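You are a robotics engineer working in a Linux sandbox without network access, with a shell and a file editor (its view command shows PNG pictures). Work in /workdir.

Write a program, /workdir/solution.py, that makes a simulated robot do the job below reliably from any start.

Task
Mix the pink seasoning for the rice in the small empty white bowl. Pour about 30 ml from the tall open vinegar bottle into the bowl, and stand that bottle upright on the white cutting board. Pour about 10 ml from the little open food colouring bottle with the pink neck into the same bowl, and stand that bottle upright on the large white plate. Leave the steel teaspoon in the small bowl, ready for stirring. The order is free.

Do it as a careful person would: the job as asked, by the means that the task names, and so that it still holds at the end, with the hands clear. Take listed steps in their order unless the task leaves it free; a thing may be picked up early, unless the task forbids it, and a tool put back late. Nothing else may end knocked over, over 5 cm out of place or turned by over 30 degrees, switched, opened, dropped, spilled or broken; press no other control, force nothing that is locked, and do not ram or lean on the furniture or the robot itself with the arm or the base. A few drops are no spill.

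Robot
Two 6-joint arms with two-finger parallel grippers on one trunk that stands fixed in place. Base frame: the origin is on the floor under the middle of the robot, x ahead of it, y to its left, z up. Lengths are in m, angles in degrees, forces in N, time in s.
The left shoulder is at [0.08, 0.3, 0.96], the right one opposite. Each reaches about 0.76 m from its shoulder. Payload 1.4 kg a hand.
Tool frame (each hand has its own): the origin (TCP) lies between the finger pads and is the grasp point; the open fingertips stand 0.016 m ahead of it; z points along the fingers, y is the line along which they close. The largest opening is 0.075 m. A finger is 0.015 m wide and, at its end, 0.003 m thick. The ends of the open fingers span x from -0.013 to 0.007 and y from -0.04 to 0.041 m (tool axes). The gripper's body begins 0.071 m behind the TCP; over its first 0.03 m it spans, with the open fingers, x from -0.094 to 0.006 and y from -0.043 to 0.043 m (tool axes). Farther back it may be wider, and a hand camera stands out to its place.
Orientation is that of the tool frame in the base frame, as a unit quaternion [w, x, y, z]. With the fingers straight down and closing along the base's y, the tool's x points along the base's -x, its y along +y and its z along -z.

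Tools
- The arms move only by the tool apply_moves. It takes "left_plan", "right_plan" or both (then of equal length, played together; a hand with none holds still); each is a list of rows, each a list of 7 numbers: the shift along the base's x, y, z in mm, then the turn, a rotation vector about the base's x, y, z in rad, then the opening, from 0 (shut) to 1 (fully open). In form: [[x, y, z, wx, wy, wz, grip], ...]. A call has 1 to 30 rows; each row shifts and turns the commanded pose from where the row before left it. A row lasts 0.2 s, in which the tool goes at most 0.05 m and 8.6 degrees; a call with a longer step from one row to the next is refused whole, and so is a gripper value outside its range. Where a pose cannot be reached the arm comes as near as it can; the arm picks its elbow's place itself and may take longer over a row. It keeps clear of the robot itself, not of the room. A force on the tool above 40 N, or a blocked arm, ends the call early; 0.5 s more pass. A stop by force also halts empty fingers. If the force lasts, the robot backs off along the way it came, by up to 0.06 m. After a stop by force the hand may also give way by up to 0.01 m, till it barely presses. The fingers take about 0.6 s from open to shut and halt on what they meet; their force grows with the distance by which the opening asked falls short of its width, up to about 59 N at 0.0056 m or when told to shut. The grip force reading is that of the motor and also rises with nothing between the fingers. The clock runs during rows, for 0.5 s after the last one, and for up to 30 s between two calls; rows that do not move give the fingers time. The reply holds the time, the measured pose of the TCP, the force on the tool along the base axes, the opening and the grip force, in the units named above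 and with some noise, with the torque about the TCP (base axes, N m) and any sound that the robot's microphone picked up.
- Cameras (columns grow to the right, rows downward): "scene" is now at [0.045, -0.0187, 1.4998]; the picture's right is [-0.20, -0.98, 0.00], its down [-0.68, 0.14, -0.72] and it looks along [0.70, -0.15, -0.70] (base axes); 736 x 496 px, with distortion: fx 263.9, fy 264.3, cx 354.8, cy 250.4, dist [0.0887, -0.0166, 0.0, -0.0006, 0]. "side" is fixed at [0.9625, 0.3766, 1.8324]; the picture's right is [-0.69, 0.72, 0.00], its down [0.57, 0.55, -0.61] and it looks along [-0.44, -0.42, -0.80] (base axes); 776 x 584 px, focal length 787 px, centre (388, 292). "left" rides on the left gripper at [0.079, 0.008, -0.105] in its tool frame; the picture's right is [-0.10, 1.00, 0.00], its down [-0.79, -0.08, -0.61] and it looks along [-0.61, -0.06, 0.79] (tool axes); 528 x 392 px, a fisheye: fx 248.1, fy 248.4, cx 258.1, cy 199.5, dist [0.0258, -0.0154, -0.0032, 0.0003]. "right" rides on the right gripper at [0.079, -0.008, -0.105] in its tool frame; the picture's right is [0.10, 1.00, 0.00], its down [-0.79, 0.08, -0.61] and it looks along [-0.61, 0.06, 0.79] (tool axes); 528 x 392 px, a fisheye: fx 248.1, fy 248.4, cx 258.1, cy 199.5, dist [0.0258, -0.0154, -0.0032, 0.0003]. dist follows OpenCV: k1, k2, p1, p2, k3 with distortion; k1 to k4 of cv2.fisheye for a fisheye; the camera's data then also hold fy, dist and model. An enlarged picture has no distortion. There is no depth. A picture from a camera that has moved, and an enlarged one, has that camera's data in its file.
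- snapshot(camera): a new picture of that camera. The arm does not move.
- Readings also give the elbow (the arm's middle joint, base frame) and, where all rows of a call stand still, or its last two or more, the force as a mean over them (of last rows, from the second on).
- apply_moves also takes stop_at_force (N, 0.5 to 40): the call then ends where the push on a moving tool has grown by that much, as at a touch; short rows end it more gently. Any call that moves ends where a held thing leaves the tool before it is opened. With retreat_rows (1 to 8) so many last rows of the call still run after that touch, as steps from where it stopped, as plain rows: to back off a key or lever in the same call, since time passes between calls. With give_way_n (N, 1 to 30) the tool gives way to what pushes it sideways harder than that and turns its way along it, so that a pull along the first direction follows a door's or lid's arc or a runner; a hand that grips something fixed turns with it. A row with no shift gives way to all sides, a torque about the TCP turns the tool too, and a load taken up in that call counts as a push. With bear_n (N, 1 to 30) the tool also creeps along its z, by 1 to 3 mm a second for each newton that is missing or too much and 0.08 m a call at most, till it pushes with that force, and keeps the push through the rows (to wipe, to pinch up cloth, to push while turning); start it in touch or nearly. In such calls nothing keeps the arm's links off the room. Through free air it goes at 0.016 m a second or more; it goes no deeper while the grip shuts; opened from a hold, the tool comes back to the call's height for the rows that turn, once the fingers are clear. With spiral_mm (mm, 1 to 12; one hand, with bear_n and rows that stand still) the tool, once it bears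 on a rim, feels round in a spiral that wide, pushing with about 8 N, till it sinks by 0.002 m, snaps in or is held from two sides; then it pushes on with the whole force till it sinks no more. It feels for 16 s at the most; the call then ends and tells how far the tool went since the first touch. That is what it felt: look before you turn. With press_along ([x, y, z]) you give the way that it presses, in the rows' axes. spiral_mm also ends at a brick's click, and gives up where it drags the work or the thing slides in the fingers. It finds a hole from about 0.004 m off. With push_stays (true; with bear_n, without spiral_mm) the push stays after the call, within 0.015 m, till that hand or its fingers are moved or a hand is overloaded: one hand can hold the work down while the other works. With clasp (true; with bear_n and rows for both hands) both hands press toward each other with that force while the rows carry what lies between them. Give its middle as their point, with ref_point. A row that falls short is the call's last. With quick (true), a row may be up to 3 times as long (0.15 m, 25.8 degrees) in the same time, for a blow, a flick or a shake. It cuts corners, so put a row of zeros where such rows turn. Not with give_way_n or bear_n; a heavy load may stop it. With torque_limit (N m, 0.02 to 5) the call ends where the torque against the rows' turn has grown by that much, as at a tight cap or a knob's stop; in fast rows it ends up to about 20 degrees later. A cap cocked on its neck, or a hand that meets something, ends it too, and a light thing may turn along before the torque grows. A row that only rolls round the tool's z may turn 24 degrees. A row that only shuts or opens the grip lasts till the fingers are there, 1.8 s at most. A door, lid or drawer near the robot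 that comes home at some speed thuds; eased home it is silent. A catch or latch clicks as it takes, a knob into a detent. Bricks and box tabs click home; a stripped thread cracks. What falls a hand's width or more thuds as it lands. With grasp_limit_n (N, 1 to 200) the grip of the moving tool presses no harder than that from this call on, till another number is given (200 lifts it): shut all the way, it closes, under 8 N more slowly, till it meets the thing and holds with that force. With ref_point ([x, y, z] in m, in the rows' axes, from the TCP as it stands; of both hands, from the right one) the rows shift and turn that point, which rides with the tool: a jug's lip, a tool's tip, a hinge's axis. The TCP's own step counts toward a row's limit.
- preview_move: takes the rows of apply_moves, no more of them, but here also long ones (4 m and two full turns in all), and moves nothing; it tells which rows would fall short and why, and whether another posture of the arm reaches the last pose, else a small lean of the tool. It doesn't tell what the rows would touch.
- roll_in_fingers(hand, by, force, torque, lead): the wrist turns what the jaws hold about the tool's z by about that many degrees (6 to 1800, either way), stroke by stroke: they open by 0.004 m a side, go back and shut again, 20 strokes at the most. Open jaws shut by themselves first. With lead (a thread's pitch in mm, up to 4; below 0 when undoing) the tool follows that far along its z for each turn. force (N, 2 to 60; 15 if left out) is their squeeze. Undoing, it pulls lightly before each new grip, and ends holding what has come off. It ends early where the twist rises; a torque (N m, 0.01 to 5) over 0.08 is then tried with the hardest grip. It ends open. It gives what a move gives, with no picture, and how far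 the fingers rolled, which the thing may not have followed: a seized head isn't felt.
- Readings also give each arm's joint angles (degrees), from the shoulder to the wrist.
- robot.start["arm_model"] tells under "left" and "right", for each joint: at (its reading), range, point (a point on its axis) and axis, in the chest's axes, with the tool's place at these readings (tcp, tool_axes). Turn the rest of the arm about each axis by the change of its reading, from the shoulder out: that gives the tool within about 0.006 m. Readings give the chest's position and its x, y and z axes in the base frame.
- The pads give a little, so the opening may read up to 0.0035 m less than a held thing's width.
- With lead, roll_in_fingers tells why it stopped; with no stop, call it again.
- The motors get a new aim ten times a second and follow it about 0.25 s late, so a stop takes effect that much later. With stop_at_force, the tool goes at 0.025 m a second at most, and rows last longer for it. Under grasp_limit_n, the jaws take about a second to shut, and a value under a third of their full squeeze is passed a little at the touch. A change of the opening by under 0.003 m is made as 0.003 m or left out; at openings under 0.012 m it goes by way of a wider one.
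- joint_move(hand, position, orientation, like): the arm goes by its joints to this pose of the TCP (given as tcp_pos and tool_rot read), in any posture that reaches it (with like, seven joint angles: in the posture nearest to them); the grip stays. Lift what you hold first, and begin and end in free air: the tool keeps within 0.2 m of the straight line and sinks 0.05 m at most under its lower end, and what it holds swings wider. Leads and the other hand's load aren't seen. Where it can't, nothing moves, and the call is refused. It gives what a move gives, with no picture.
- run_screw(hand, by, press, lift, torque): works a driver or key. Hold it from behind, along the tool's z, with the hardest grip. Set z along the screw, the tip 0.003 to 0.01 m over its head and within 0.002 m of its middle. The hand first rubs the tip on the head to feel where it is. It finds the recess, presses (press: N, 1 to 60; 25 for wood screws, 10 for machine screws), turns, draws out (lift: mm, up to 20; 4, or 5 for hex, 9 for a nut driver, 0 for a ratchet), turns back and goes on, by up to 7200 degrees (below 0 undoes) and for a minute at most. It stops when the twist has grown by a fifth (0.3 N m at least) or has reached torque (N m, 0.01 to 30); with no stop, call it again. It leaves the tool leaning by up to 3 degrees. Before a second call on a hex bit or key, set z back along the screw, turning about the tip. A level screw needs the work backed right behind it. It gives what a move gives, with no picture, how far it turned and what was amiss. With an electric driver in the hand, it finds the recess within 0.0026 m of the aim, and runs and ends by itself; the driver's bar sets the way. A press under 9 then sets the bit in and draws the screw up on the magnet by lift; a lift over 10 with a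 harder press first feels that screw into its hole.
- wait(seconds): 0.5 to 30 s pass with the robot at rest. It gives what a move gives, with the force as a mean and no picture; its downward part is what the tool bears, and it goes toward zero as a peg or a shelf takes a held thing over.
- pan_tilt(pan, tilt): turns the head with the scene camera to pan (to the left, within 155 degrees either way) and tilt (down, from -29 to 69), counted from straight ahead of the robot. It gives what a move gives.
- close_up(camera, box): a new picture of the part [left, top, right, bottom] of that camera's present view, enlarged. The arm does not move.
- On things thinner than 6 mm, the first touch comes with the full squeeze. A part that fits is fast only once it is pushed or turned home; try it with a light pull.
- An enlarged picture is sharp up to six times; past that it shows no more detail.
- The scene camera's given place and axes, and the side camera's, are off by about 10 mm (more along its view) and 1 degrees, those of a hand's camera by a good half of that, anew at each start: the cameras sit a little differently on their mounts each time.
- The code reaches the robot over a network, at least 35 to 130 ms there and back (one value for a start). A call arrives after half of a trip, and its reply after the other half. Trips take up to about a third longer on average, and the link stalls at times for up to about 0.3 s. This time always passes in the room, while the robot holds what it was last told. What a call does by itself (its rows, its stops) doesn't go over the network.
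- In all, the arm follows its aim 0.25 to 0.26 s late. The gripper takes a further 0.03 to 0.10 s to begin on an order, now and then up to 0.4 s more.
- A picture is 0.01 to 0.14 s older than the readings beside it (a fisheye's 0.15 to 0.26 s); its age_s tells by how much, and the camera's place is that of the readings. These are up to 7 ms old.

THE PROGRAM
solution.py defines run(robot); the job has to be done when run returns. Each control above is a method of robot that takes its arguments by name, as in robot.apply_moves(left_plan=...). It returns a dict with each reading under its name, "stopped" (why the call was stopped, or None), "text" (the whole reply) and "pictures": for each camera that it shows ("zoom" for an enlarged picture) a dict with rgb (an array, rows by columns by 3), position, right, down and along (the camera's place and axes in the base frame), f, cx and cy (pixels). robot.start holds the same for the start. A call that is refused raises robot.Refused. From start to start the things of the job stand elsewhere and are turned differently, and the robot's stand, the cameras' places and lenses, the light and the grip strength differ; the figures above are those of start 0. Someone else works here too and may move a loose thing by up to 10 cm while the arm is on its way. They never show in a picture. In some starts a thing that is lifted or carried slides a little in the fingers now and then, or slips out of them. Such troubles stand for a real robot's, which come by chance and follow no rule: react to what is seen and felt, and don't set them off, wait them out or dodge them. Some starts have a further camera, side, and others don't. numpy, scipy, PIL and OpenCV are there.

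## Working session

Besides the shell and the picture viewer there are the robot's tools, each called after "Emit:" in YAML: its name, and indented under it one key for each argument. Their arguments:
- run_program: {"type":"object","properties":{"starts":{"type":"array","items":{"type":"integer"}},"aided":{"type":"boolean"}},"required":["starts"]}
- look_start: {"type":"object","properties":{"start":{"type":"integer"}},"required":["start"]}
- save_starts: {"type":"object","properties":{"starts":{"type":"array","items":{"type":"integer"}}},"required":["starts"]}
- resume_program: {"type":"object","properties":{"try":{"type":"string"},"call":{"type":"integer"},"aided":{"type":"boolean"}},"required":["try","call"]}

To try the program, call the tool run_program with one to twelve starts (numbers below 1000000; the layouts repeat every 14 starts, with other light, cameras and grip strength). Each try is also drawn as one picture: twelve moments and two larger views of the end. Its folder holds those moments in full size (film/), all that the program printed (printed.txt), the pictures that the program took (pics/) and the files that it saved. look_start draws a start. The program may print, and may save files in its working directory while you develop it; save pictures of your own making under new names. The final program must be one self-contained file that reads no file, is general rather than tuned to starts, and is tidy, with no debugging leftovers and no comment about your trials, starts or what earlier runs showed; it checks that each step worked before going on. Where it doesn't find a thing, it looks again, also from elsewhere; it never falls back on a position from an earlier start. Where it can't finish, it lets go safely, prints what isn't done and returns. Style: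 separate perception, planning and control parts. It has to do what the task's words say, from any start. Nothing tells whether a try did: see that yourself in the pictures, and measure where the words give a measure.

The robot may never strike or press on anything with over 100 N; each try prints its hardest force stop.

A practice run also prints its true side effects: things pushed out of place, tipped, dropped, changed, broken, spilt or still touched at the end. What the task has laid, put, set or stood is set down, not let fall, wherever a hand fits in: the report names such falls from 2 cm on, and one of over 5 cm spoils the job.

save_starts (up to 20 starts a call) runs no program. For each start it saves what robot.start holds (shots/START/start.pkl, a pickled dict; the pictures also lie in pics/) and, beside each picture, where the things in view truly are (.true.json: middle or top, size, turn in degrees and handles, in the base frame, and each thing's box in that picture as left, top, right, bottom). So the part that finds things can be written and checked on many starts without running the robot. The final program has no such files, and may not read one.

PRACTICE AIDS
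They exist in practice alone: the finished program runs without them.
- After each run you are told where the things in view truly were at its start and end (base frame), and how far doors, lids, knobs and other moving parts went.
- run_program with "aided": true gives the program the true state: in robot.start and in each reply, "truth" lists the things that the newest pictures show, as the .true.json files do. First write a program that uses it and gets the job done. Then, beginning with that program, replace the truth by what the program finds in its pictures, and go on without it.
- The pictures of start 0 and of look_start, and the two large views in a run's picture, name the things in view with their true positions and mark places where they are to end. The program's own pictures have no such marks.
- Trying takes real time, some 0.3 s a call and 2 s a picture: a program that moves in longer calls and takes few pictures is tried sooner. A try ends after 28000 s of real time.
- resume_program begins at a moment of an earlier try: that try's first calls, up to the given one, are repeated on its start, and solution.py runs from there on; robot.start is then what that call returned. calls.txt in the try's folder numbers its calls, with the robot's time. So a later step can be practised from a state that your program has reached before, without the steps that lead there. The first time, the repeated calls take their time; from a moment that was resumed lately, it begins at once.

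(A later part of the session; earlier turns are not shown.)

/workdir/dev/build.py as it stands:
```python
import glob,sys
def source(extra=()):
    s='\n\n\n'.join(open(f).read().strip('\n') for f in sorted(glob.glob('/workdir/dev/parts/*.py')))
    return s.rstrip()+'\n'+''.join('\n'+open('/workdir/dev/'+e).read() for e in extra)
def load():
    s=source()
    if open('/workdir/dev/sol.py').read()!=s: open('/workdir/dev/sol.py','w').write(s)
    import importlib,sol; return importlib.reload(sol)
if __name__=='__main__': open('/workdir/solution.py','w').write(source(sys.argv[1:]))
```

Emit:
run_program:
  starts: [212,213,214,215,216,217,218,219,220,221,222,223]
  aided: true

```text
start 212: the program ran to its end; ended at 312 s after 207 calls; force stops 0; side effects: none; picture: runs/039_start212/film.png
truly, at the start (base frame, m): rice vinegar bottle middle [0.568, -0.224, 0.999], turned -75.0 degrees; small rice bowl middle [0.529, -0.008, 0.93], turned -125.0 degrees; board top [0.765, 0.03, 0.911], turned -88.0 degrees; food colouring bottle middle [0.482, 0.126, 0.943], turned 71.0 degrees; serving plate top [0.52, 0.27, 0.906], turned -90.0 degrees; teaspoon middle [0.372, 0.066, 0.907], turned -75.0 degrees; serving plate middle [0.52, 0.27, 0.91], turned -90.0 degrees; vinegar cap middle [0.5, -0.35, 0.908], turned -90.0 degrees; right unit drawer middle [0.577, -0.25, 0.78], slid to 0.0 (shut 0.0, open 0.475); colouring cap middle [0.6, 0.38, 0.908], turned -90.0 degrees; right middle cupboard door middle [0.379, 0.226, 0.51], turned to 0.0 degrees (shut 0.0, open 108.0)
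truly, at the end (base frame, m): rice vinegar bottle middle [0.583, -0.198, 0.999], turned -71.0 degrees; small rice bowl middle [0.529, -0.008, 0.93], turned -125.0 degrees; board top [0.765, 0.03, 0.911], turned -88.0 degrees; food colouring bottle middle [0.53, 0.267, 0.949], turned 98.0 degrees; serving plate top [0.52, 0.27, 0.906], turned -90.0 degrees; teaspoon middle [0.372, 0.066, 0.907], turned -75.0 degrees
truly, parts that move: right unit drawer slides from 0 (shut) to 475 (open) mm: 0 at the start, 0 to 0 on the way, 0 at the end; right middle cupboard door turns from 0 (shut) to 108 (open) degrees: 0 at the start, 0 to 0 on the way, 0 at the end; lunch box catch turns from 0 (shut) to 100 (open) degrees: 0 at the start, 0 to 0 on the way, 0 at the end; lunch box lid turns from 0 (shut) to 105 (open) degrees: -0 at the start, -0 to -0 on the way, -0 at the end
NOT done: spoon in the bowl
col . . . . 86.9:3.1 88.4:5.1 89.8:8.0 91.0:9.3 = 9.0
vin . . . 83.1:0.9 84.6:14.1 84.8:23.7 84.8:29.6 = 29.6

start 213: the program ran to its end; ended at 811 s after 470 calls; force stops 0; side effects: none; picture: runs/039_start213/film.png
truly, at the start (base frame, m): rice vinegar bottle middle [0.547, -0.33, 0.999], turned -12.0 degrees; small rice bowl middle [0.524, -0.128, 0.93], turned 158.0 degrees; board top [0.765, -0.02, 0.911], turned -88.0 degrees; food colouring bottle middle [0.546, 0.04, 0.943], turned -7.0 degrees; serving plate top [0.445, 0.232, 0.906], turned 112.0 degrees; teaspoon middle [0.418, -0.164, 0.907], turned -89.0 degrees; serving plate middle [0.445, 0.232, 0.91], turned 112.0 degrees; vinegar cap middle [0.5, -0.4, 0.908], turned -90.0 degrees; right unit drawer middle [0.577, -0.3, 0.78], slid to 0.0 (shut 0.0, open 0.475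); colouring cap middle [0.6, 0.33, 0.908], turned -90.0 degrees; right middle cupboard door middle [0.379, 0.176, 0.51], turned to 0.0 degrees (shut 0.0, open 108.0)
truly, at the end (base frame, m): rice vinegar bottle middle [0.429, 0.07, 0.999], turned 34.0 degrees; small rice bowl middle [0.524, -0.128, 0.93], turned 158.0 degrees; board top [0.765, -0.02, 0.911], turned -88.0 degrees; food colouring bottle middle [0.442, 0.225, 0.949], turned 23.0 degrees; serving plate top [0.445, 0.232, 0.906], turned 112.0 degrees; teaspoon middle [0.418, -0.164, 0.907], turned -89.0 degrees; vinegar cap middle [0.5, -0.4, 0.908], turned -90.0 degrees
truly, parts that move: right unit drawer slides from 0 (shut) to 475 (open) mm: 0 at the start, 0 to 0 on the way, 0 at the end; right middle cupboard door turns from 0 (shut) to 108 (open) degrees: 0 at the start, 0 to 0 on the way, 0 at the end; lunch box catch turns from 0 (shut) to 100 (open) degrees: 0 at the start, 0 to 0 on the way, 0 at the end
Trying again: the bowl is not seen where it was
NOT done: spoon in the bowl
col . . . 86.4:2.0 88.4:3.9 90.1:7.6 91.1:10.3 = 10.0
vin . . . . 85.8:4.4 86.3:12.6 86.2:17.6 87.4:24.7 86.6:24.7 86.3:25.2 85.7:26.6 85.7:25.2 85.2:25.2 84.4:25.8 85.1:26.4 85.2:25.8 85.2:25.6 84.9:25.3 84.5:24.8 84.8:25.2 84.7:25.5 84.1:25.1 84.7:25.2 83.8:25.5 83.9:25.0 83.4:25.4 83.6:25.7 83.4:25.3 82.9:25.8 81.7:25.2 81.9:25.3 82.5:24.5 82.5:24.3 82.2:25.6 82.4:25.5 83.1:25.5 83.2:24.9 83.3:25.6 83.7:25.2 83.8:25.3 84.2:25.6 84.6:24.8 84.9:25.5 85.1:26.0 85.4:25.7 85.8:24.9 85.9:24.9 86.4:25.8 86.1:25.2 86.2:25.3 86.4:25.3 86.9:24.4 86.9:24.6 86.5:32.5 = 32.2

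start 214: the program ran to its end; ended at 289 s after 194 calls; force stops 0; side effects: none; picture: runs/039_start214/film.png
truly, at the start (base frame, m): rice vinegar bottle middle [0.692, -0.32, 0.999], turned 90.0 degrees; small rice bowl middle [0.57, -0.035, 0.93], turned 4.0 degrees; board top [0.815, -0.02, 0.911], turned -88.0 degrees; food colouring bottle middle [0.425, 0.054, 0.943], turned 75.0 degrees; serving plate top [0.487, 0.273, 0.906], turned -20.0 degrees; teaspoon middle [0.507, -0.195, 0.907], turned -1.0 degrees; serving plate middle [0.487, 0.273, 0.91], turned -20.0 degrees; vinegar cap middle [0.55, -0.4, 0.908], turned -90.0 degrees; right unit drawer middle [0.627, -0.3, 0.78], slid to 0.0 (shut 0.0, open 0.475); colouring cap middle [0.65, 0.33, 0.908], turned -90.0 degrees; right middle cupboard door middle [0.429, 0.176, 0.51], turned to 0.0 degrees (shut 0.0, open 108.0)
truly, at the end (base frame, m): rice vinegar bottle middle [0.429, 0.104, 0.999], turned 144.0 degrees; small rice bowl middle [0.57, -0.035, 0.93], turned 4.0 degrees; board top [0.815, -0.02, 0.911], turned -88.0 degrees; food colouring bottle middle [0.493, 0.269, 0.949], turned 97.0 degrees; serving plate top [0.487, 0.273, 0.906], turned -20.0 degrees; teaspoon middle [0.507, -0.195, 0.907], turned -1.0 degrees
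truly, parts that move: right unit drawer slides from 0 (shut) to 475 (open) mm: 0 at the start, 0 to 0 on the way, 0 at the end; right middle cupboard door turns from 0 (shut) to 108 (open) degrees: 0 at the start, 0 to 0 on the way, 0 at the end; lunch box catch turns from 0 (shut) to 100 (open) degrees: 0 at the start, 0 to 0 on the way, 0 at the end; lunch box lid turns from 0 (shut) to 105 (open) degrees: -0 at the start, -0 to -0 on the way, -0 at the end
NOT done: spoon in the bowl
col . . 84.7:1.8 86.5:4.1 88.3:7.9 89.2:11.0 = 10.5
vin . . . 84.5:10.9 84.8:18.0 85.2:25.4 85.3:28.4 = 28.2

start 215: the program ran to its end; ended at 342 s after 226 calls; force stops 0; side effects: none; picture: runs/039_start215/film.png
truly, at the start (base frame, m): rice vinegar bottle middle [0.44, -0.271, 0.999], turned 11.0 degrees; small rice bowl middle [0.537, -0.008, 0.93], turned -87.0 degrees; board top [0.765, 0.03, 0.911], turned -88.0 degrees; food colouring bottle middle [0.579, 0.129, 0.943], turned 61.0 degrees; serving plate top [0.52, 0.27, 0.906], turned -90.0 degrees; teaspoon middle [0.393, -0.082, 0.907], turned -143.0 degrees; vinegar cap middle [0.5, -0.35, 0.908], turned -90.0 degrees; serving plate middle [0.52, 0.27, 0.91], turned -90.0 degrees; right unit drawer middle [0.577, -0.25, 0.78], slid to 0.0 (shut 0.0, open 0.475); colouring cap middle [0.6, 0.38, 0.908], turned -90.0 degrees; right middle cupboard door middle [0.379, 0.226, 0.51], turned to 0.0 degrees (shut 0.0, open 108.0)
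truly, at the end (base frame, m): rice vinegar bottle middle [0.437, 0.097, 0.999], turned 19.0 degrees; small rice bowl middle [0.537, -0.008, 0.93], turned -87.0 degrees; board top [0.765, 0.03, 0.911], turned -88.0 degrees; food colouring bottle middle [0.531, 0.268, 0.949], turned 67.0 degrees; serving plate top [0.52, 0.27, 0.906], turned -90.0 degrees; teaspoon middle [0.393, -0.082, 0.907], turned -143.0 degrees
truly, parts that move: right unit drawer slides from 0 (shut) to 475 (open) mm: 0 at the start, 0 to 0 on the way, 0 at the end; right middle cupboard door turns from 0 (shut) to 108 (open) degrees: 0 at the start, 0 to 0 on the way, 0 at the end
Trying again: the colouring is not quite where it was expected
NOT done: spoon in the bowl
col . . . . 87.6:3.6 89.2:7.7 90.2:9.5 = 8.9
vin 81.2:0.8 82.4:0.7 84.0:0.9 . 87.0:0.8 . 90.0:17.7 88.9:19.4 89.8:24.9 90.1:29.7 = 29.7

start 216: the program ran to its end; ended at 366 s after 226 calls; force stops 0; side effects: none; picture: runs/039_start216/film.png
truly, at the start (base frame, m): rice vinegar bottle middle [0.582, -0.207, 0.999], turned -82.0 degrees; small rice bowl middle [0.521, -0.063, 0.93], turned 21.0 degrees; board top [0.765, 0.03, 0.911], turned -88.0 degrees; food colouring bottle middle [0.563, 0.077, 0.943], turned -152.0 degrees; serving plate top [0.428, 0.366, 0.906], turned 75.0 degrees; teaspoon middle [0.385, 0.074, 0.907], turned 97.0 degrees; vinegar cap middle [0.5, -0.35, 0.908], turned -90.0 degrees; serving plate middle [0.428, 0.366, 0.91], turned 75.0 degrees; right unit drawer middle [0.577, -0.25, 0.78], slid to 0.0 (shut 0.0, open 0.475); colouring cap middle [0.6, 0.38, 0.908], turned -90.0 degrees
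truly, at the end (base frame, m): rice vinegar bottle middle [0.589, -0.203, 0.999], turned -83.0 degrees; small rice bowl middle [0.521, -0.063, 0.93], turned 21.0 degrees; board top [0.765, 0.03, 0.911], turned -88.0 degrees; food colouring bottle middle [0.439, 0.357, 0.949], turned -107.0 degrees; serving plate top [0.428, 0.366, 0.906], turned 75.0 degrees; teaspoon middle [0.385, 0.074, 0.907], turned 97.0 degrees; serving plate middle [0.428, 0.366, 0.91], turned 75.0 degrees; vinegar cap middle [0.5, -0.35, 0.908], turned -90.0 degrees
truly, parts that move: right unit drawer slides from 0 (shut) to 475 (open) mm: 0 at the start, 0 to 0 on the way, 0 at the end; lunch box catch turns from 0 (shut) to 100 (open) degrees: 0 at the start, 0 to 0 on the way, 0 at the end; lunch box lid turns from 0 (shut) to 105 (open) degrees: -0 at the start, -0 to -0 on the way, -0 at the end
NOT done: spoon in the bowl
col . . . . . 88.9:3.8 90.5:7.2 92.2:10.1 = 10.0
vin . . . . 85.9:8.5 85.7:8.2 85.8:8.7 87.3:8.3 88.1:8.4 89.1:16.4 89.7:23.6 89.9:29.5 = 29.2

start 217: the program ran to its end; ended at 319 s after 211 calls; force stops 0; side effects: none; picture: runs/039_start217/film.png
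truly, at the start (base frame, m): rice vinegar bottle middle [0.687, -0.268, 0.999], turned 53.0 degrees; small rice bowl middle [0.563, -0.138, 0.93], turned 70.0 degrees; board top [0.815, -0.02, 0.911], turned -88.0 degrees; food colouring bottle middle [0.648, 0.002, 0.943], turned -78.0 degrees; serving plate top [0.488, 0.258, 0.906], turned 174.0 degrees; teaspoon middle [0.414, -0.032, 0.907], turned -98.0 degrees; serving plate middle [0.488, 0.258, 0.91], turned 174.0 degrees; vinegar cap middle [0.55, -0.4, 0.908], turned -90.0 degrees; right unit drawer middle [0.627, -0.3, 0.78], slid to 0.0 (shut 0.0, open 0.475); colouring cap middle [0.65, 0.33, 0.908], turned -90.0 degrees; right middle cupboard door middle [0.429, 0.176, 0.51], turned to 0.0 degrees (shut 0.0, open 108.0)
truly, at the end (base frame, m): rice vinegar bottle middle [0.435, 0.098, 0.999], turned 92.0 degrees; small rice bowl middle [0.563, -0.138, 0.93], turned 70.0 degrees; board top [0.815, -0.02, 0.911], turned -88.0 degrees; food colouring bottle middle [0.501, 0.259, 0.949], turned -55.0 degrees; serving plate top [0.488, 0.258, 0.906], turned 174.0 degrees; teaspoon middle [0.414, -0.032, 0.907], turned -98.0 degrees; vinegar cap middle [0.55, -0.4, 0.908], turned -90.0 degrees
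truly, parts that move: right unit drawer slides from 0 (shut) to 475 (open) mm: 0 at the start, 0 to 0 on the way, 0 at the end; right middle cupboard door turns from 0 (shut) to 108 (open) degrees: 0 at the start, 0 to 0 on the way, 0 at the end; lunch box catch turns from 0 (shut) to 100 (open) degrees: 0 at the start, 0 to 0 on the way, 0 at the end; lunch box lid turns from 0 (shut) to 105 (open) degrees: -0 at the start, -0 to -0 on the way, -0 at the end
NOT done: spoon in the bowl
col . 82.3:2.9 84.1:3.9 84.8:7.4 86.2:9.0 86.7:10.3 = 9.8
vin . . . . . . . 88.8:12.9 89.0:18.8 88.8:22.0 89.8:31.9 = 31.7

start 218: the program ran to its end; ended at 315 s after 211 calls; force stops 0; side effects: none; picture: runs/039_start218/film.png
truly, at the start (base frame, m): rice vinegar bottle middle [0.44, -0.178, 0.999], turned -157.0 degrees; small rice bowl middle [0.524, -0.049, 0.93], turned 66.0 degrees; board top [0.765, 0.03, 0.911], turned -88.0 degrees; food colouring bottle middle [0.584, 0.116, 0.943], turned 26.0 degrees; serving plate top [0.468, 0.379, 0.906], turned -95.0 degrees; teaspoon middle [0.41, -0.05, 0.907], turned -90.0 degrees; vinegar cap middle [0.5, -0.35, 0.908], turned -90.0 degrees; serving plate middle [0.468, 0.379, 0.91], turned -95.0 degrees; right unit drawer middle [0.577, -0.25, 0.78], slid to 0.0 (shut 0.0, open 0.475); colouring cap middle [0.6, 0.38, 0.908], turned -90.0 degrees; right middle cupboard door middle [0.379, 0.226, 0.51], turned to 0.0 degrees (shut 0.0, open 108.0)
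truly, at the end (base frame, m): rice vinegar bottle middle [0.579, 0.162, 0.999], turned -135.0 degrees; small rice bowl middle [0.524, -0.049, 0.93], turned 66.0 degrees; board top [0.765, 0.03, 0.911], turned -88.0 degrees; food colouring bottle middle [0.475, 0.385, 0.949], turned 62.0 degrees; serving plate top [0.468, 0.379, 0.906], turned -95.0 degrees; teaspoon middle [0.41, -0.05, 0.907], turned -90.0 degrees; serving plate middle [0.468, 0.379, 0.91], turned -95.0 degrees
truly, parts that move: right unit drawer slides from 0 (shut) to 475 (open) mm: 0 at the start, 0 to 0 on the way, 0 at the end; right middle cupboard door turns from 0 (shut) to 108 (open) degrees: 0 at the start, 0 to 0 on the way, 0 at the end
NOT done: spoon in the bowl
col . . . 86.0:4.7 87.5:7.5 88.6:9.8 = 9.3
vin . 81.9:0.6 82.5:0.6 . . 85.4:2.3 86.6:2.5 87.6:2.7 88.5:31.0 = 30.8

start 219: the program ran to its end; ended at 330 s after 210 calls; force stops 0; side effects: none; picture: runs/039_start219/film.png
truly, at the start (base frame, m): rice vinegar bottle middle [0.558, -0.1, 0.999], turned 16.0 degrees; small rice bowl middle [0.519, 0.055, 0.93], turned 121.0 degrees; board top [0.765, 0.03, 0.911], turned -88.0 degrees; food colouring bottle middle [0.391, 0.064, 0.943], turned -163.0 degrees; serving plate top [0.52, 0.27, 0.906], turned -90.0 degrees; teaspoon middle [0.418, -0.108, 0.907], turned 81.0 degrees; serving plate middle [0.52, 0.27, 0.91], turned -90.0 degrees; vinegar cap middle [0.5, -0.35, 0.908], turned -90.0 degrees; right unit drawer middle [0.577, -0.25, 0.78], slid to 0.0 (shut 0.0, open 0.475); colouring cap middle [0.6, 0.38, 0.908], turned -90.0 degrees; right middle cupboard door middle [0.379, 0.226, 0.51], turned to 0.0 degrees (shut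 0.0, open 108.0)
truly, at the end (base frame, m): rice vinegar bottle middle [0.589, -0.199, 0.999], turned -15.0 degrees; small rice bowl middle [0.519, 0.055, 0.93], turned 121.0 degrees; board top [0.765, 0.03, 0.911], turned -88.0 degrees; food colouring bottle middle [0.525, 0.271, 0.949], turned -140.0 degrees; serving plate top [0.52, 0.27, 0.906], turned -90.0 degrees; teaspoon middle [0.418, -0.108, 0.907], turned 81.0 degrees; vinegar cap middle [0.5, -0.35, 0.908], turned -90.0 degrees
truly, parts that move: right unit drawer slides from 0 (shut) to 475 (open) mm: 0 at the start, 0 to 0 on the way, 0 at the end; right middle cupboard door turns from 0 (shut) to 108 (open) degrees: 0 at the start, 0 to 0 on the way, 0 at the end; lunch box catch turns from 0 (shut) to 100 (open) degrees: 0 at the start, 0 to 0 on the way, 0 at the end; lunch box lid turns from 0 (shut) to 105 (open) degrees: -0 at the start, -0 to -0 on the way, -0 at the end
NOT done: spoon in the bowl
col . . . 86.1:2.9 87.3:6.9 88.8:7.2 89.1:9.2 = 9.0
vin . . . . . 85.9:7.1 85.9:10.8 86.5:13.3 87.1:22.9 87.3:28.6 = 28.9

start 220: the program ran to its end; ended at 439 s after 279 calls; force stops 0; side effects: none; picture: runs/039_start220/film.png
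truly, at the start (base frame, m): rice vinegar bottle middle [0.528, -0.256, 0.999], turned -111.0 degrees; small rice bowl middle [0.6, -0.107, 0.93], turned 179.0 degrees; board top [0.815, -0.02, 0.911], turned -88.0 degrees; food colouring bottle middle [0.512, 0.001, 0.943], turned 116.0 degrees; serving plate top [0.464, 0.208, 0.906], turned -1.0 degrees; teaspoon middle [0.441, -0.05, 0.907], turned 101.0 degrees; serving plate middle [0.464, 0.208, 0.91], turned -1.0 degrees; vinegar cap middle [0.55, -0.4, 0.908], turned -90.0 degrees; right unit drawer middle [0.627, -0.3, 0.78], slid to 0.0 (shut 0.0, open 0.475); colouring cap middle [0.65, 0.33, 0.908], turned -90.0 degrees; right middle cupboard door middle [0.429, 0.176, 0.51], turned to 0.0 degrees (shut 0.0, open 108.0)
truly, at the end (base frame, m): rice vinegar bottle middle [0.467, -0.198, 0.999], turned -97.0 degrees; small rice bowl middle [0.6, -0.107, 0.93], turned 179.0 degrees; board top [0.815, -0.02, 0.911], turned -88.0 degrees; food colouring bottle middle [0.443, 0.197, 0.949], turned 154.0 degrees; serving plate top [0.464, 0.208, 0.906], turned -1.0 degrees; teaspoon middle [0.441, -0.05, 0.907], turned 101.0 degrees; vinegar cap middle [0.55, -0.4, 0.908], turned -90.0 degrees
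truly, parts that move: right unit drawer slides from 0 (shut) to 475 (open) mm: 0 at the start, 0 to 0 on the way, 0 at the end; right middle cupboard door turns from 0 (shut) to 108 (open) degrees: 0 at the start, 0 to 0 on the way, 0 at the end; lunch box catch turns from 0 (shut) to 100 (open) degrees: 0 at the start, 0 to 0 on the way, 0 at the end
NOT done: spoon in the bowl
col . . . . . . . . 85.6:2.7 87.6:6.8 89.3:7.6 89.8:7.7 89.9:9.9 = 10.2
vin . . . . 85.9:1.7 86.6:20.9 85.7:23.7 86.5:30.7 = 30.0

start 221: the program ran to its end; ended at 362 s after 227 calls; force stops 0; side effects: none; picture: runs/039_start221/film.png
truly, at the start (base frame, m): rice vinegar bottle middle [0.574, -0.292, 0.999], turned 67.0 degrees; small rice bowl middle [0.528, 0.059, 0.93], turned 39.0 degrees; board top [0.765, 0.08, 0.911], turned -88.0 degrees; food colouring bottle middle [0.383, 0.19, 0.943], turned -17.0 degrees; serving plate top [0.52, 0.32, 0.906], turned -90.0 degrees; teaspoon middle [0.39, 0.041, 0.907], turned 111.0 degrees; vinegar cap middle [0.5, -0.3, 0.908], turned -90.0 degrees; serving plate middle [0.52, 0.32, 0.91], turned -90.0 degrees; right unit drawer middle [0.577, -0.2, 0.78], slid to 0.0 (shut 0.0, open 0.475); colouring cap middle [0.6, 0.43, 0.908], turned -90.0 degrees; right middle cupboard door middle [0.379, 0.276, 0.51], turned to 0.0 degrees (shut 0.0, open 108.0)
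truly, at the end (base frame, m): rice vinegar bottle middle [0.563, -0.14, 0.999], turned 104.0 degrees; small rice bowl middle [0.528, 0.059, 0.93], turned 39.0 degrees; board top [0.765, 0.08, 0.911], turned -88.0 degrees; food colouring bottle middle [0.526, 0.324, 0.949], turned -10.0 degrees; serving plate top [0.52, 0.32, 0.906], turned -90.0 degrees; teaspoon middle [0.39, 0.041, 0.907], turned 111.0 degrees
truly, parts that move: right unit drawer slides from 0 (shut) to 475 (open) mm: 0 at the start, 0 to 0 on the way, 0 at the end; right middle cupboard door turns from 0 (shut) to 108 (open) degrees: 0 at the start, 0 to 0 on the way, 0 at the end; lunch box catch turns from 0 (shut) to 100 (open) degrees: 0 at the start, 0 to 0 on the way, 0 at the end; lunch box lid turns from 0 (shut) to 105 (open) degrees: -0 at the start, -0 to -0 on the way, -0 at the end
Trying again: the vinegar is not quite where it was expected
NOT done: spoon in the bowl
col . . 84.6:3.0 86.4:5.0 88.0:8.0 88.8:10.2 = 10.1
vin . . . . . . . 90.7:10.2 90.8:14.6 92.1:25.7 91.5:30.1 = 30.9

start 222: the program ran to its end; ended at 322 s after 211 calls; force stops 0; side effects: none; picture: runs/039_start222/film.png
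truly, at the start (base frame, m): rice vinegar bottle middle [0.55, -0.15, 0.999], turned 102.0 degrees; small rice bowl middle [0.595, -0.03, 0.93], turned 105.0 degrees; board top [0.815, -0.02, 0.911], turned -88.0 degrees; food colouring bottle middle [0.473, 0.054, 0.943], turned 7.0 degrees; serving plate top [0.487, 0.229, 0.906], turned -104.0 degrees; teaspoon middle [0.409, -0.114, 0.907], turned 89.0 degrees; serving plate middle [0.487, 0.229, 0.91], turned -104.0 degrees; vinegar cap middle [0.55, -0.4, 0.908], turned -90.0 degrees; right unit drawer middle [0.627, -0.3, 0.78], slid to 0.0 (shut 0.0, open 0.475); colouring cap middle [0.65, 0.33, 0.908], turned -90.0 degrees; right middle cupboard door middle [0.429, 0.176, 0.51], turned to 0.0 degrees (shut 0.0, open 108.0)
truly, at the end (base frame, m): rice vinegar bottle middle [0.645, -0.2, 0.999], turned 80.0 degrees; small rice bowl middle [0.595, -0.03, 0.93], turned 106.0 degrees; board top [0.815, -0.02, 0.911], turned -88.0 degrees; food colouring bottle middle [0.496, 0.231, 0.949], turned 30.0 degrees; serving plate top [0.487, 0.229, 0.906], turned -104.0 degrees; teaspoon middle [0.409, -0.114, 0.907], turned 89.0 degrees
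truly, parts that move: right unit drawer slides from 0 (shut) to 475 (open) mm: 0 at the start, 0 to 0 on the way, 0 at the end; right middle cupboard door turns from 0 (shut) to 108 (open) degrees: 0 at the start, 0 to 0 on the way, 0 at the end; lunch box catch turns from 0 (shut) to 100 (open) degrees: 0 at the start, 0 to 0 on the way, 0 at the end
NOT done: spoon in the bowl
col . . . 85.5:2.3 87.8:4.3 89.2:7.4 90.3:8.6 90.6:11.0 = 10.7
vin . 82.2:-1.5 . 85.1:4.5 85.3:11.5 86.0:18.1 86.6:24.4 86.7:31.2 = 32.0

start 223: the program ran to its end; ended at 776 s after 563 calls; force stops 0; side effects: vinegar broken; spilled 126 ml or g; serving plate was pushed out of place; vinegar was dropped, not set down; something was spilt; picture: runs/039_start223/film.png
truly, at the start (base frame, m): rice vinegar bottle middle [0.384, -0.239, 0.999], turned 55.0 degrees; small rice bowl middle [0.527, -0.084, 0.93], turned -21.0 degrees; board top [0.765, 0.03, 0.911], turned -88.0 degrees; food colouring bottle middle [0.574, 0.077, 0.943], turned 134.0 degrees; serving plate top [0.52, 0.27, 0.906], turned -90.0 degrees; teaspoon middle [0.392, -0.083, 0.907], turned 90.0 degrees; vinegar cap middle [0.5, -0.35, 0.908], turned -90.0 degrees; serving plate middle [0.52, 0.27, 0.91], turned -90.0 degrees; colouring cap middle [0.6, 0.38, 0.908], turned -90.0 degrees; right unit drawer middle [0.577, -0.25, 0.78], slid to 0.0 (shut 0.0, open 0.475); right middle cupboard door middle [0.379, 0.226, 0.51], turned to 0.0 degrees (shut 0.0, open 108.0)
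truly, at the end (base frame, m): rice vinegar bottle middle [8.196, -29.511, -59.902], turned 170.0 degrees; small rice bowl middle [0.527, -0.084, 0.93], turned -21.0 degrees; board top [0.765, 0.03, 0.911], turned -88.0 degrees; food colouring bottle middle [0.489, 0.257, 0.949], turned 90.0 degrees; serving plate top [0.492, 0.264, 0.906], turned -128.0 degrees; teaspoon middle [0.392, -0.083, 0.907], turned 90.0 degrees
truly, parts that move: right unit drawer slides from 0 (shut) to 475 (open) mm: 0 at the start, 0 to 0 on the way, 0 at the end; right middle cupboard door turns from 0 (shut) to 108 (open) degrees: 0 at the start, 0 to 0 on the way, 0 at the end; lunch box catch turns from 0 (shut) to 100 (open) degrees: 0 at the start, 0 to 0 on the way, 0 at the end
Trying again: the left arm has stopped in row 7 (left hand): the held thing left the tool; the commanded pose is now the measured one
Trying again: the vinegar bottle has slipped out of the fingers
Trying again: the left arm did not reach its aim
Trying again: not found: vinegar
Trying again: not found: vinegar
Trying again: the left hand's camera does not find the vinegar bottle
Trying again: not found: vinegar
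Trying again: not found: vinegar
Trying again: not found: vinegar
Trying again: not found: vinegar
Trying again: not found: vinegar
Trying again: not found: vinegar
Giving up: GiveUp('serve did not work')
NOT done: 23.7 of 30 ml vinegar poured
NOT done: vinegar bottle on the board
NOT done: spoon in the bowl
col . . . . . . . . . . 89.5:3.9 91.2:3.3 91.2:7.9 92.5:10.7 = 10.0
vin 80.1:0.7 81.5:0.7 82.0:0.6 83.2:0.7 84.8:0.7 85.8:0.7 86.9:0.7 . . . . 89.7:11.4 90.0:11.4 89.9:23.9 = 23.7
```

```bash
cd /workdir/dev; python3 build.py; python3 tidy.py; ls; ls ../runs | tail -30; wc -l parts/*
```

```text
1880 lines; long: []
trailing [] triple blank []
unused []
[]
[(1501, 'print(f"Giving up: {reason!r}")'), (1512, 'print(f"Trying again: {setback}")'), (1517, 'print(f"{\'Done\' if done else \'NOT done\'}: {what}")'), (1868, 'print(f"While letting go: {trouble!r}")')]
__pycache__
a1.py
a10.py
a11.py
a12.py
a13.py
a14.py
a2.py
a3.pkl
a3.py
a4.py
a5.py
a6.py
a7.py
a8.py
a9.py
b1.py
b10.py
b11.py
b2.py
b3.py
b4.py
b5.py
b6.py
b7.py
b8.py
b9.py
build.py
c1.py
c10.py
c11.py
c12.py
c2.py
c3.py
c4.py
c5.py
c6.py
c7.py
c8.py
c9.py
cal.py
cases.pkl
coll.py
d1.py
d10.py
d11.py
d2.py
d3.py
d4.py
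d5.py
d5a.txt
d5b.txt
d6.py
d7.py
d8.py
d8a.txt
d8b.txt
d8c.txt
d8d.txt
d9.py
dbg.py
ds.py
dsl.py
dump.py
e1.py
e2.py
e3.py
e30.py
e31.py
e32.py
e33.py
e34.py
e35.py
e36.py
e37.py
e38.py
e4.py
ed.py
ex.py
exp1.py
exp2.py
exp3.py
exp4.py
exp5.py
f1.py
f2.py
f3.py
f4.py
f5.py
f6.py
fake.py
final_033.py
g1.py
g10.py
g11.py
g3_colouring.pkl
g3_vinegar.pkl
g4.py
g4_037_038.pkl
g5.py
g6.py
g7.py
g8.py
g9.py
gauge.py
gauge2.py
gauge3.py
gauge4.py
gauge_037.pkl
geo.py
giveup.py
k0.py
k1.py
k2.py
k3.py
k4.py
lev.py
lib.py
mont.py
mounts.pkl
obs.pkl
p1.py
p2.py
p3.py
parts
parts_019
parts_024
parts_033
parts_034
pool_ds.pkl
pool_u.pkl
q1.py
q10.py
q11.py
q12.py
q13.py
q14.py
q15.py
q16.py
q17.py
q2.py
q3.py
q4.py
q5.py
q6.py
q7.py
q7b.py
q8.py
q9.py
r0.pkl
r0.txt
r1.pkl
r1.py
r1.txt
r2.py
r3.py
r4.py
r5.py
r6.py
r7.py
r8.py
r9.py
rl.py
s1.py
s2.py
s3.py
s4.py
s5.py
s6.py
s7.py
show.py
sol.py
sol_014.py
spoonset.pkl
stiff.py
summ.py
surv.pkl
t1.py
t2.py
t3.py
tidy.py
tips.pkl
tongue.pkl
v1.py
v2.py
view_old.py
vin.pkl
037_start234
037_start235
037_start236
037_start239
037_start240
037_start247
038_start200
038_start201
038_start202
038_start203
038_start204
038_start205
038_start206
038_start207
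038_start208
038_start209
038_start210
038_start211
039_start212
039_start213
039_start214
039_start215
039_start216
039_start217
039_start218
039_start219
039_start220
039_start221
039_start222
039_start223
   90 parts/00_head.py
  139 parts/10_geometry.py
  645 parts/20_perception.py
  410 parts/30_planning.py
  187 parts/40_control.py
  407 parts/50_job.py
 1878 total
```

```bash
cd /workdir/dev; cat parts/50_job.py
```

```text
# ======================================================================================
# The job
# ======================================================================================

MOST_TRIES, MOST_POURS = 12, 30


class Job:
    def __init__(self, robot):
        self.link = Link(robot)
        self.arms = {hand: Arm(self.link, hand) for hand in HANDS}
        self.cameras = {}
        self.scene = Scene(self.link)
        self.dosings = {name: Dosing(bottle) for name, bottle in BOTTLES.items()}
        self.finished = set()

    def run(self):
        try:
            self.persist(self.get_ready)
            for bottle in (COLOURING, VINEGAR):
                self.persist(self.serve, bottle)
            self.persist(self.add_spoon)
            for bottle in (COLOURING, VINEGAR):
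                if not self.scene.on_goal(bottle):
                    self.finished.remove(bottle.name)
                    self.persist(self.serve, bottle)
        except Exception as reason:  # whatever ends the job, nothing is left hanging in a hand
            print(f"Giving up: {reason!r}")
            self.let_go_of_everything()
        self.report()

    def persist(self, step, *arguments):
        """Repeats a step until it finds its work done."""
        for _ in range(MOST_TRIES):
            try:
                if step(*arguments):
                    return
            except Setback as setback:
                print(f"Trying again: {setback}")
        raise GiveUp(f"{step.__name__} did not work")

    def report(self):
        def tell(done, what):
            print(f"{'Done' if done else 'NOT done'}: {what}")

        for name, bottle in BOTTLES.items():
            dosing = self.dosings[name]
            tell(dosing.near_enough, f"{dosing.poured:.1f} of {bottle.dose:.0f} ml {name} poured")
            tell(name in self.finished, f"{name} bottle on the {bottle.goal}")
        tell("spoon" in self.finished, "spoon in the bowl")

    # ---- getting about and looking ----

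    def planner(self, arm):
        return Planner(arm.hand, arm.as_read, self.scene.for_hand(arm.hand), place(self.scene.wide.pose))

    def holder(self):
        return next((arm for arm in self.arms.values() if arm.load), None)

    def other(self, arm):
        return next(other for other in self.arms.values() if other is not arm)

    def go(self, arm, goal):
        corners = self.planner(arm).route(arm.aim, goal, max(arm.width(), 0.01), arm.load)
        arm.travel(corners, STEADY if arm.load else BRISK)

    def park(self):
        for arm in self.arms.values():
            if norm(place(arm.aim) - place(park_pose(arm.hand))) > 0.05:
                self.go(arm, park_pose(arm.hand))

    def get_ready(self):
        """Takes the hands out of the view, and calibrates their cameras on the fingertips."""
        for hand, arm in self.arms.items():
            arm.move(shift(z=max(COUNTER + 0.115 - arm.aim[2, 3], 0)) @ arm.aim, BRISK)
            arm.travel(joints_for(hand, np.array([arm.aim, park_pose(hand)]))[0], BRISK)
        for hand, arm in self.arms.items():
            camera = self.cameras[hand] = HandCamera(self.link, arm)
            for aside in (0, 15, -15):
                arm.move(park_pose(hand) @ turn(X, aside))
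                views, widths = [], []
                for width in (OPENING, 0.03):
                    arm.set_fingers(width)
                    self.link.wait(0.5)
                    views.append(camera.look_at_fingertips())
                    widths.append(arm.width())
                if camera.calibrate(views, widths):
                    break
        self.scene.turn_head(*HEAD_POSES[0])
        return True

    def survey(self, *needed):
        """Parks the arms and finds the things anew; the needed ones from elsewhere too, if it must."""
        self.park()
        held = self.holder().load.name if self.holder() else None
        names = [name for name in CLEAR if name != held]
        needed = [name for name in names if name in ("board", "plate", "bowl", *needed)]
        unseen = self.scene.update(self.scene.overview(), names)
        missing = [name for name in needed if name in unseen]
        if missing:
            for head in (*HEAD_POSES[1:], HEAD_POSES[0]):
                self.scene.turn_head(*head)
                missing = missing and self.scene.update(self.scene.overview(), missing)
        if missing and not held and "board" in self.scene.things:
            missing = self.search_by_hand(missing)
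        if missing:
            raise Setback(f"not found: {', '.join(missing)}")

    def search_by_hand(self, missing):
        for hand, arm in self.arms.items():
            for lookout in self.planner(arm).lookouts():
                if missing:
                    self.go(arm, lookout)
                    view = self.cameras[hand].room_view()[0]
                    view.pose = inv(self.scene.offset(hand)) @ view.pose
                    missing = self.scene.update(view, missing, area_round(lookout, 0.13))
            self.park()
        return missing

    # ---- bottles ----

    def serve(self, bottle):
        """Takes a bottle through one grip: pours its dose if that is still due, and stands it down."""
        self.survey(*BOTTLES)
        dosing, arm = self.dosings[bottle.name], self.holder()
        if arm and arm.load.name != bottle.name:
            self.put(arm)
            return False
        if not dosing.closed:
            self.scene.bowl_in_full_view()
            dosing.note(self.measure_pool(dosing))
        pours = not dosing.near_enough
        if not (arm or pours) and self.scene.on_goal(bottle):
            dosing.closed = True
            self.finished.add(bottle.name)
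            return True
        if not arm:
            planners = {hand: self.planner(arm) for hand, arm in self.arms.items()}
            errand = plan_errand(planners, bottle, pours)
            if not np.isfinite(errand.cost):
                return self.clear_away(VINEGAR if bottle is COLOURING else COLOURING, planners)
            arm = self.pick(errand)
            if pours and not errand.pours:
                self.put(arm, taker=self.other(arm))
                return False
        if pours:
            self.dose(arm, bottle, dosing)
        self.put(arm, taker=None if dosing.near_enough else arm)
        return False

    def clear_away(self, bottle, planners):
        """Stands a bottle that is in the way on its goal."""
        errand = plan_errand(planners, bottle, to_pour=False)
        if not np.isfinite(errand.cost) or self.scene.on_goal(bottle):
            raise Setback("no grip can be reached")
        self.put(self.pick(errand))
        return False

    def pick(self, errand):
        """Comes in on a bottle, correcting the aim by the hand's camera, and lifts it."""
        arm, load, stand = self.arms[errand.hand], errand.load, errand.stand
        bottle, camera = BOTTLES[load.name], self.cameras[errand.hand]
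        arm.set_fingers(load.opening, grasp_limit_n=200)
        self.go(arm, load.tool_for(stand_off(stand, STATIONS[0])))
        try:
            for distance in STATIONS:
                arm.move(load.tool_for(stand_off(stand, distance)), STEADY if distance else GENTLE)
                arm.settle()
                stand = self.sight(arm, bottle, stand, first=distance == STATIONS[0])
            arm.move(load.tool_for(stand), GENTLE)
            load.hold = centred(inv(arm.pose()) @ stand, bottle)
            arm.set_fingers(0, grasp_limit_n=bottle.squeeze)
            self.link.wait(0.5)
            if abs(arm.width() - load.width) > 0.006:
                raise Setback(f"the fingers have missed the {bottle.name} bottle")
            arm.load = load
            arm.bear(bottle.weight)
            arm.move(shift(z=HOVER) @ arm.aim, GENTLE)
            arm.settle()
            load.hold = camera.bottle(bottle, load.hold, held=True)
        except Setback:
            if arm.holds():
                arm.lower_to_touch(load.tool_for(stand))
                arm.unload()
            self.let_go(arm, load, stand)
            raise
        if not is_secure(load.hold, bottle):
            self.set_down(arm, stand)
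            raise Setback(f"the {bottle.name} bottle has slid in the fingers")
        return arm

    def sight(self, arm, bottle, stand, first):
        """Where a standing bottle is for this hand. It also shows how the hand is truly turned."""
        seen = self.cameras[arm.hand].bottle(bottle, inv(arm.pose()) @ stand, False, 0.045 if first else 0.02)
        if not first and apart(arm.pose() @ seen @ shift(z=bottle.stripes[1]), stand) > 0.018:
            raise Setback(f"the {bottle.name} bottle has been moved")
        arm.learn(place(seen), stand[2, 3], seen[:3, 2])
        found = shift(*place(arm.pose() @ seen)) @ turn(Z, heading(stand[:3, 0]))
        self.scene.agree(arm.hand, bottle.name, found)
        return found

    def check_hold(self, arm):
        """Looks at how a bottle sits in the fingers. Tells whether it has slipped, and goes by the new hold."""
        load, bottle = arm.load, BOTTLES[arm.load.name]
        if not arm.holds():
            raise Setback(f"the {load.name} bottle has slipped out of the fingers")
        try:
            hold = self.cameras[arm.hand].bottle(bottle, load.hold, held=True)
        except Setback:
            load.secure = False
            return False
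        slid, turned = slip_between(load.hold, hold)
        load.secure = is_secure(hold, bottle)
        if slid < 0.003 and turned < 1.2:
            return False
        load.hold = hold
        return True

    def dose(self, arm, bottle, dosing):
        """Pours in short goes and measures the pool after each. Ends early if it needs a new grip."""
        load, planner, pour = arm.load, self.planner(arm), None
        for _ in range(MOST_POURS):
            if dosing.on_target or not load.secure:
                return
            if dosing.angles[arm.hand] > POUR_END + 5:
                raise GiveUp(f"no more {bottle.name} comes out")
            if pour and np.isfinite(planner.pour_cost(pour, load)):
                self.tip(arm, pour, dosing.angles[arm.hand])
                dosing.advance(arm.hand, dosing.note(self.measure_pool(dosing)))
            else:
                cost, pour = planner.pour(bottle, load)
                if not np.isfinite(cost):
                    return
                self.scene.check_unmoved("bowl")
                self.go(arm, load.tool_for(pour.pose(POUR_REST)))
                dosing.note(self.measure_pool(dosing))
                self.tip(arm, pour, POUR_READY)
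                dosing.back_off(arm.hand, 3.5)
            if self.check_hold(arm):
                dosing.back_off(arm.hand, 0.7)

    @staticmethod
    def tip(arm, pour, angle):
        """Tips the bottle over the bowl to the angle for a moment, and back to rest."""
        def sweep(start, end, pace):
            return paced(lambda t: arm.load.tool_for(pour.pose(start + (end - start) * t)), pace)

        try:
            arm.follow(np.concatenate([sweep(POUR_REST, angle - 5, (0.08, 14)), sweep(angle - 5, angle, (0.03, 5))]))
            arm.trim()
        finally:
            arm.follow(sweep(min(tilt(arm.aim @ arm.load.hold), angle), POUR_REST, (0.10, 20)))

    def measure_pool(self, dosing):
        """The bowl's content. After a change or a doubtful look, it lets the liquid settle and looks again."""
        known = (dosing.before or 0) + dosing.poured
        for look in range(4):
            volume = self.scene.pool()
            if volume is not None and (abs(volume - known) < 1 or look and volume > 0.7 * known - 6):
                return volume
            self.link.wait(1.5)
        raise Setback("the pool in the bowl is not in clear view")

    def put(self, arm, taker=None):
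        """Stands the bottle on its goal, or on the counter for an arm to take it up again."""
        load, planner = arm.load, self.planner(arm)
        bottle = BOTTLES[load.name]
        for next_arm in (taker, None if taker else self.other(arm)):
            cost, stand = (planner.put_for(self.planner(next_arm), bottle, load) if next_arm
                           else planner.put(bottle, load))
            if np.isfinite(cost):
                break
        else:
            raise Setback(f"no place for the {bottle.name} bottle can be reached")
        self.go(arm, load.tool_for(shift(z=HOVER) @ stand))
        arm.settle()
        if not next_arm:
            self.scene.check_unmoved(bottle.goal)
        if self.check_hold(arm):
            return self.put(arm, taker)
        self.set_down(arm, stand)

    def set_down(self, arm, stand):
        """Lowers the bottle until it stands, and lets go only if it is upright."""
        load = arm.load
        for _ in range(3):
            if not arm.lower_to_touch(load.tool_for(stand)):
                raise Setback(f"the {load.name} bottle meets no ground")
            arm.unload()
            self.check_hold(arm)
            if tilt(arm.pose() @ load.hold) < 6:
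                break
            arm.move(load.tool_for(shift(z=0.01) @ stand), GENTLE, weight=BOTTLES[load.name].weight)
            arm.settle()
        self.scene.things[load.name] = inv(self.scene.offset(arm.hand)) @ stand
        self.let_go(arm, load, stand)

    @staticmethod
    def let_go(arm, load, stand):
        """Opens the fingers and draws the hand back from a standing bottle."""
        arm.load = None
        arm.set_fingers(load.opening, grasp_limit_n=200)
        away = place(stand_off(stand, STATIONS[0])) - place(stand)
        still_to_go = 1 - min(apart(arm.aim, load.tool_for(stand)) / norm(away[:2]), 1)
        arm.move(shift(*away * still_to_go) @ arm.aim, weight=0.0)

    # ---- spoon ----

    def add_spoon(self):
        arm = self.holder()
        self.survey()
        if not (arm and arm.holds()):
            if self.scene.spoon_in_bowl():
                self.finished.add("spoon")
                return True
            self.survey("spoon")
            arm = self.take_spoon()
        self.lay_spoon(arm)
        return False

    def take_spoon(self):
        options = [(*self.planner(arm).take_spoon(), arm) for arm in self.arms.values()]
        cost, load, arm = min(options, key=lambda option: option[0])
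        if not np.isfinite(cost):
            raise Setback("no grip on the spoon can be reached")
        planner = self.planner(arm)
        spoon, lookouts = planner.things["spoon"], planner.spoon_lookouts(load, self.cameras[arm.hand].wide)
        arm.set_fingers(load.opening, grasp_limit_n=200)
        self.go(arm, spoon @ lookouts[0])
        try:
            for _ in range(2):  # the first touch tells the counter's height, which sharpens the second look
                spoon = self.sight_spoon(arm, spoon, lookouts)
                arm.move(shift(z=0.03) @ load.tool_for(spoon))
                arm.settle()
                if not arm.lower_to_touch(load.tool_for(spoon)):
                    raise Setback("the fingertips meet no counter")
                tips = place(shift(-0.003, np.array([-0.5, 0.5]) * arm.width(), 0.016))
                lowest = tips[carry(arm.pose(), tips)[:, 2].argmin()]
                if abs(carry(arm.pose(), lowest[None])[0, 2] - COUNTER) > 0.03:
                    raise Setback("the fingertips have met something else than the counter")
                arm.learn(lowest, COUNTER)
            arm.set_fingers(0)
            self.link.wait(0.5)
            load.hold, arm.load = inv(arm.pose()) @ spoon, load
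        finally:
            arm.move(shift(z=SPOON_HOVER) @ load.tool_for(spoon), GENTLE)
        if not arm.holds():
            raise Setback("the fingers have missed the spoon")
        return arm

    def sight_spoon(self, arm, expected, lookouts):
        for lookout in lookouts:
            arm.move(expected @ lookout)
            arm.settle()
            spoon = self.cameras[arm.hand].spoon(expected)
            if spoon is not None:
                self.scene.agree(arm.hand, "spoon", spoon)
                return spoon
        raise Setback("the spoon is not where it was")

    def lay_spoon(self, arm):
        cost, pose = self.planner(arm).lay(arm.load)
        if not np.isfinite(cost):
            raise Setback("the bowl cannot be reached with the spoon")
        self.bring_spoon(arm, pose)
        self.scene.check_unmoved("bowl")
        self.release_spoon(arm, pose)

    def bring_spoon(self, arm, pose):
        self.go(arm, shift(z=SPOON_HOVER) @ arm.load.tool_for(pose))
        arm.settle()

    def release_spoon(self, arm, pose):
        if not arm.holds():
            raise Setback("the spoon has slipped out of the fingers")
        arm.move(shift(z=0.02) @ arm.load.tool_for(pose))
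        arm.settle()
        arm.move(shift(z=-0.002) @ arm.load.tool_for(pose), GENTLE)
        arm.load = None
        self.scene.things["spoon"] = inv(self.scene.offset(arm.hand)) @ pose
        arm.set_fingers(0.024)
        arm.move(shift(z=SPOON_HOVER) @ arm.aim, GENTLE)

    # ---- when the job cannot be finished ----

    def let_go_of_everything(self):
        """Puts what is held back on the counter, and takes the hands away."""
        for _ in range(3):
            try:
                arm = self.holder()
                if arm and arm.holds():
                    self.put_back(arm)
                return self.park()
            except Exception as trouble:
                print(f"While letting go: {trouble!r}")

    def put_back(self, arm):
        if arm.load.name in BOTTLES:
            self.put(arm, taker=arm)
        else:
            pose = self.planner(arm).things["spoon"]
            self.bring_spoon(arm, pose)
            self.release_spoon(arm, pose)


def run(robot):
    Job(robot).run()
```

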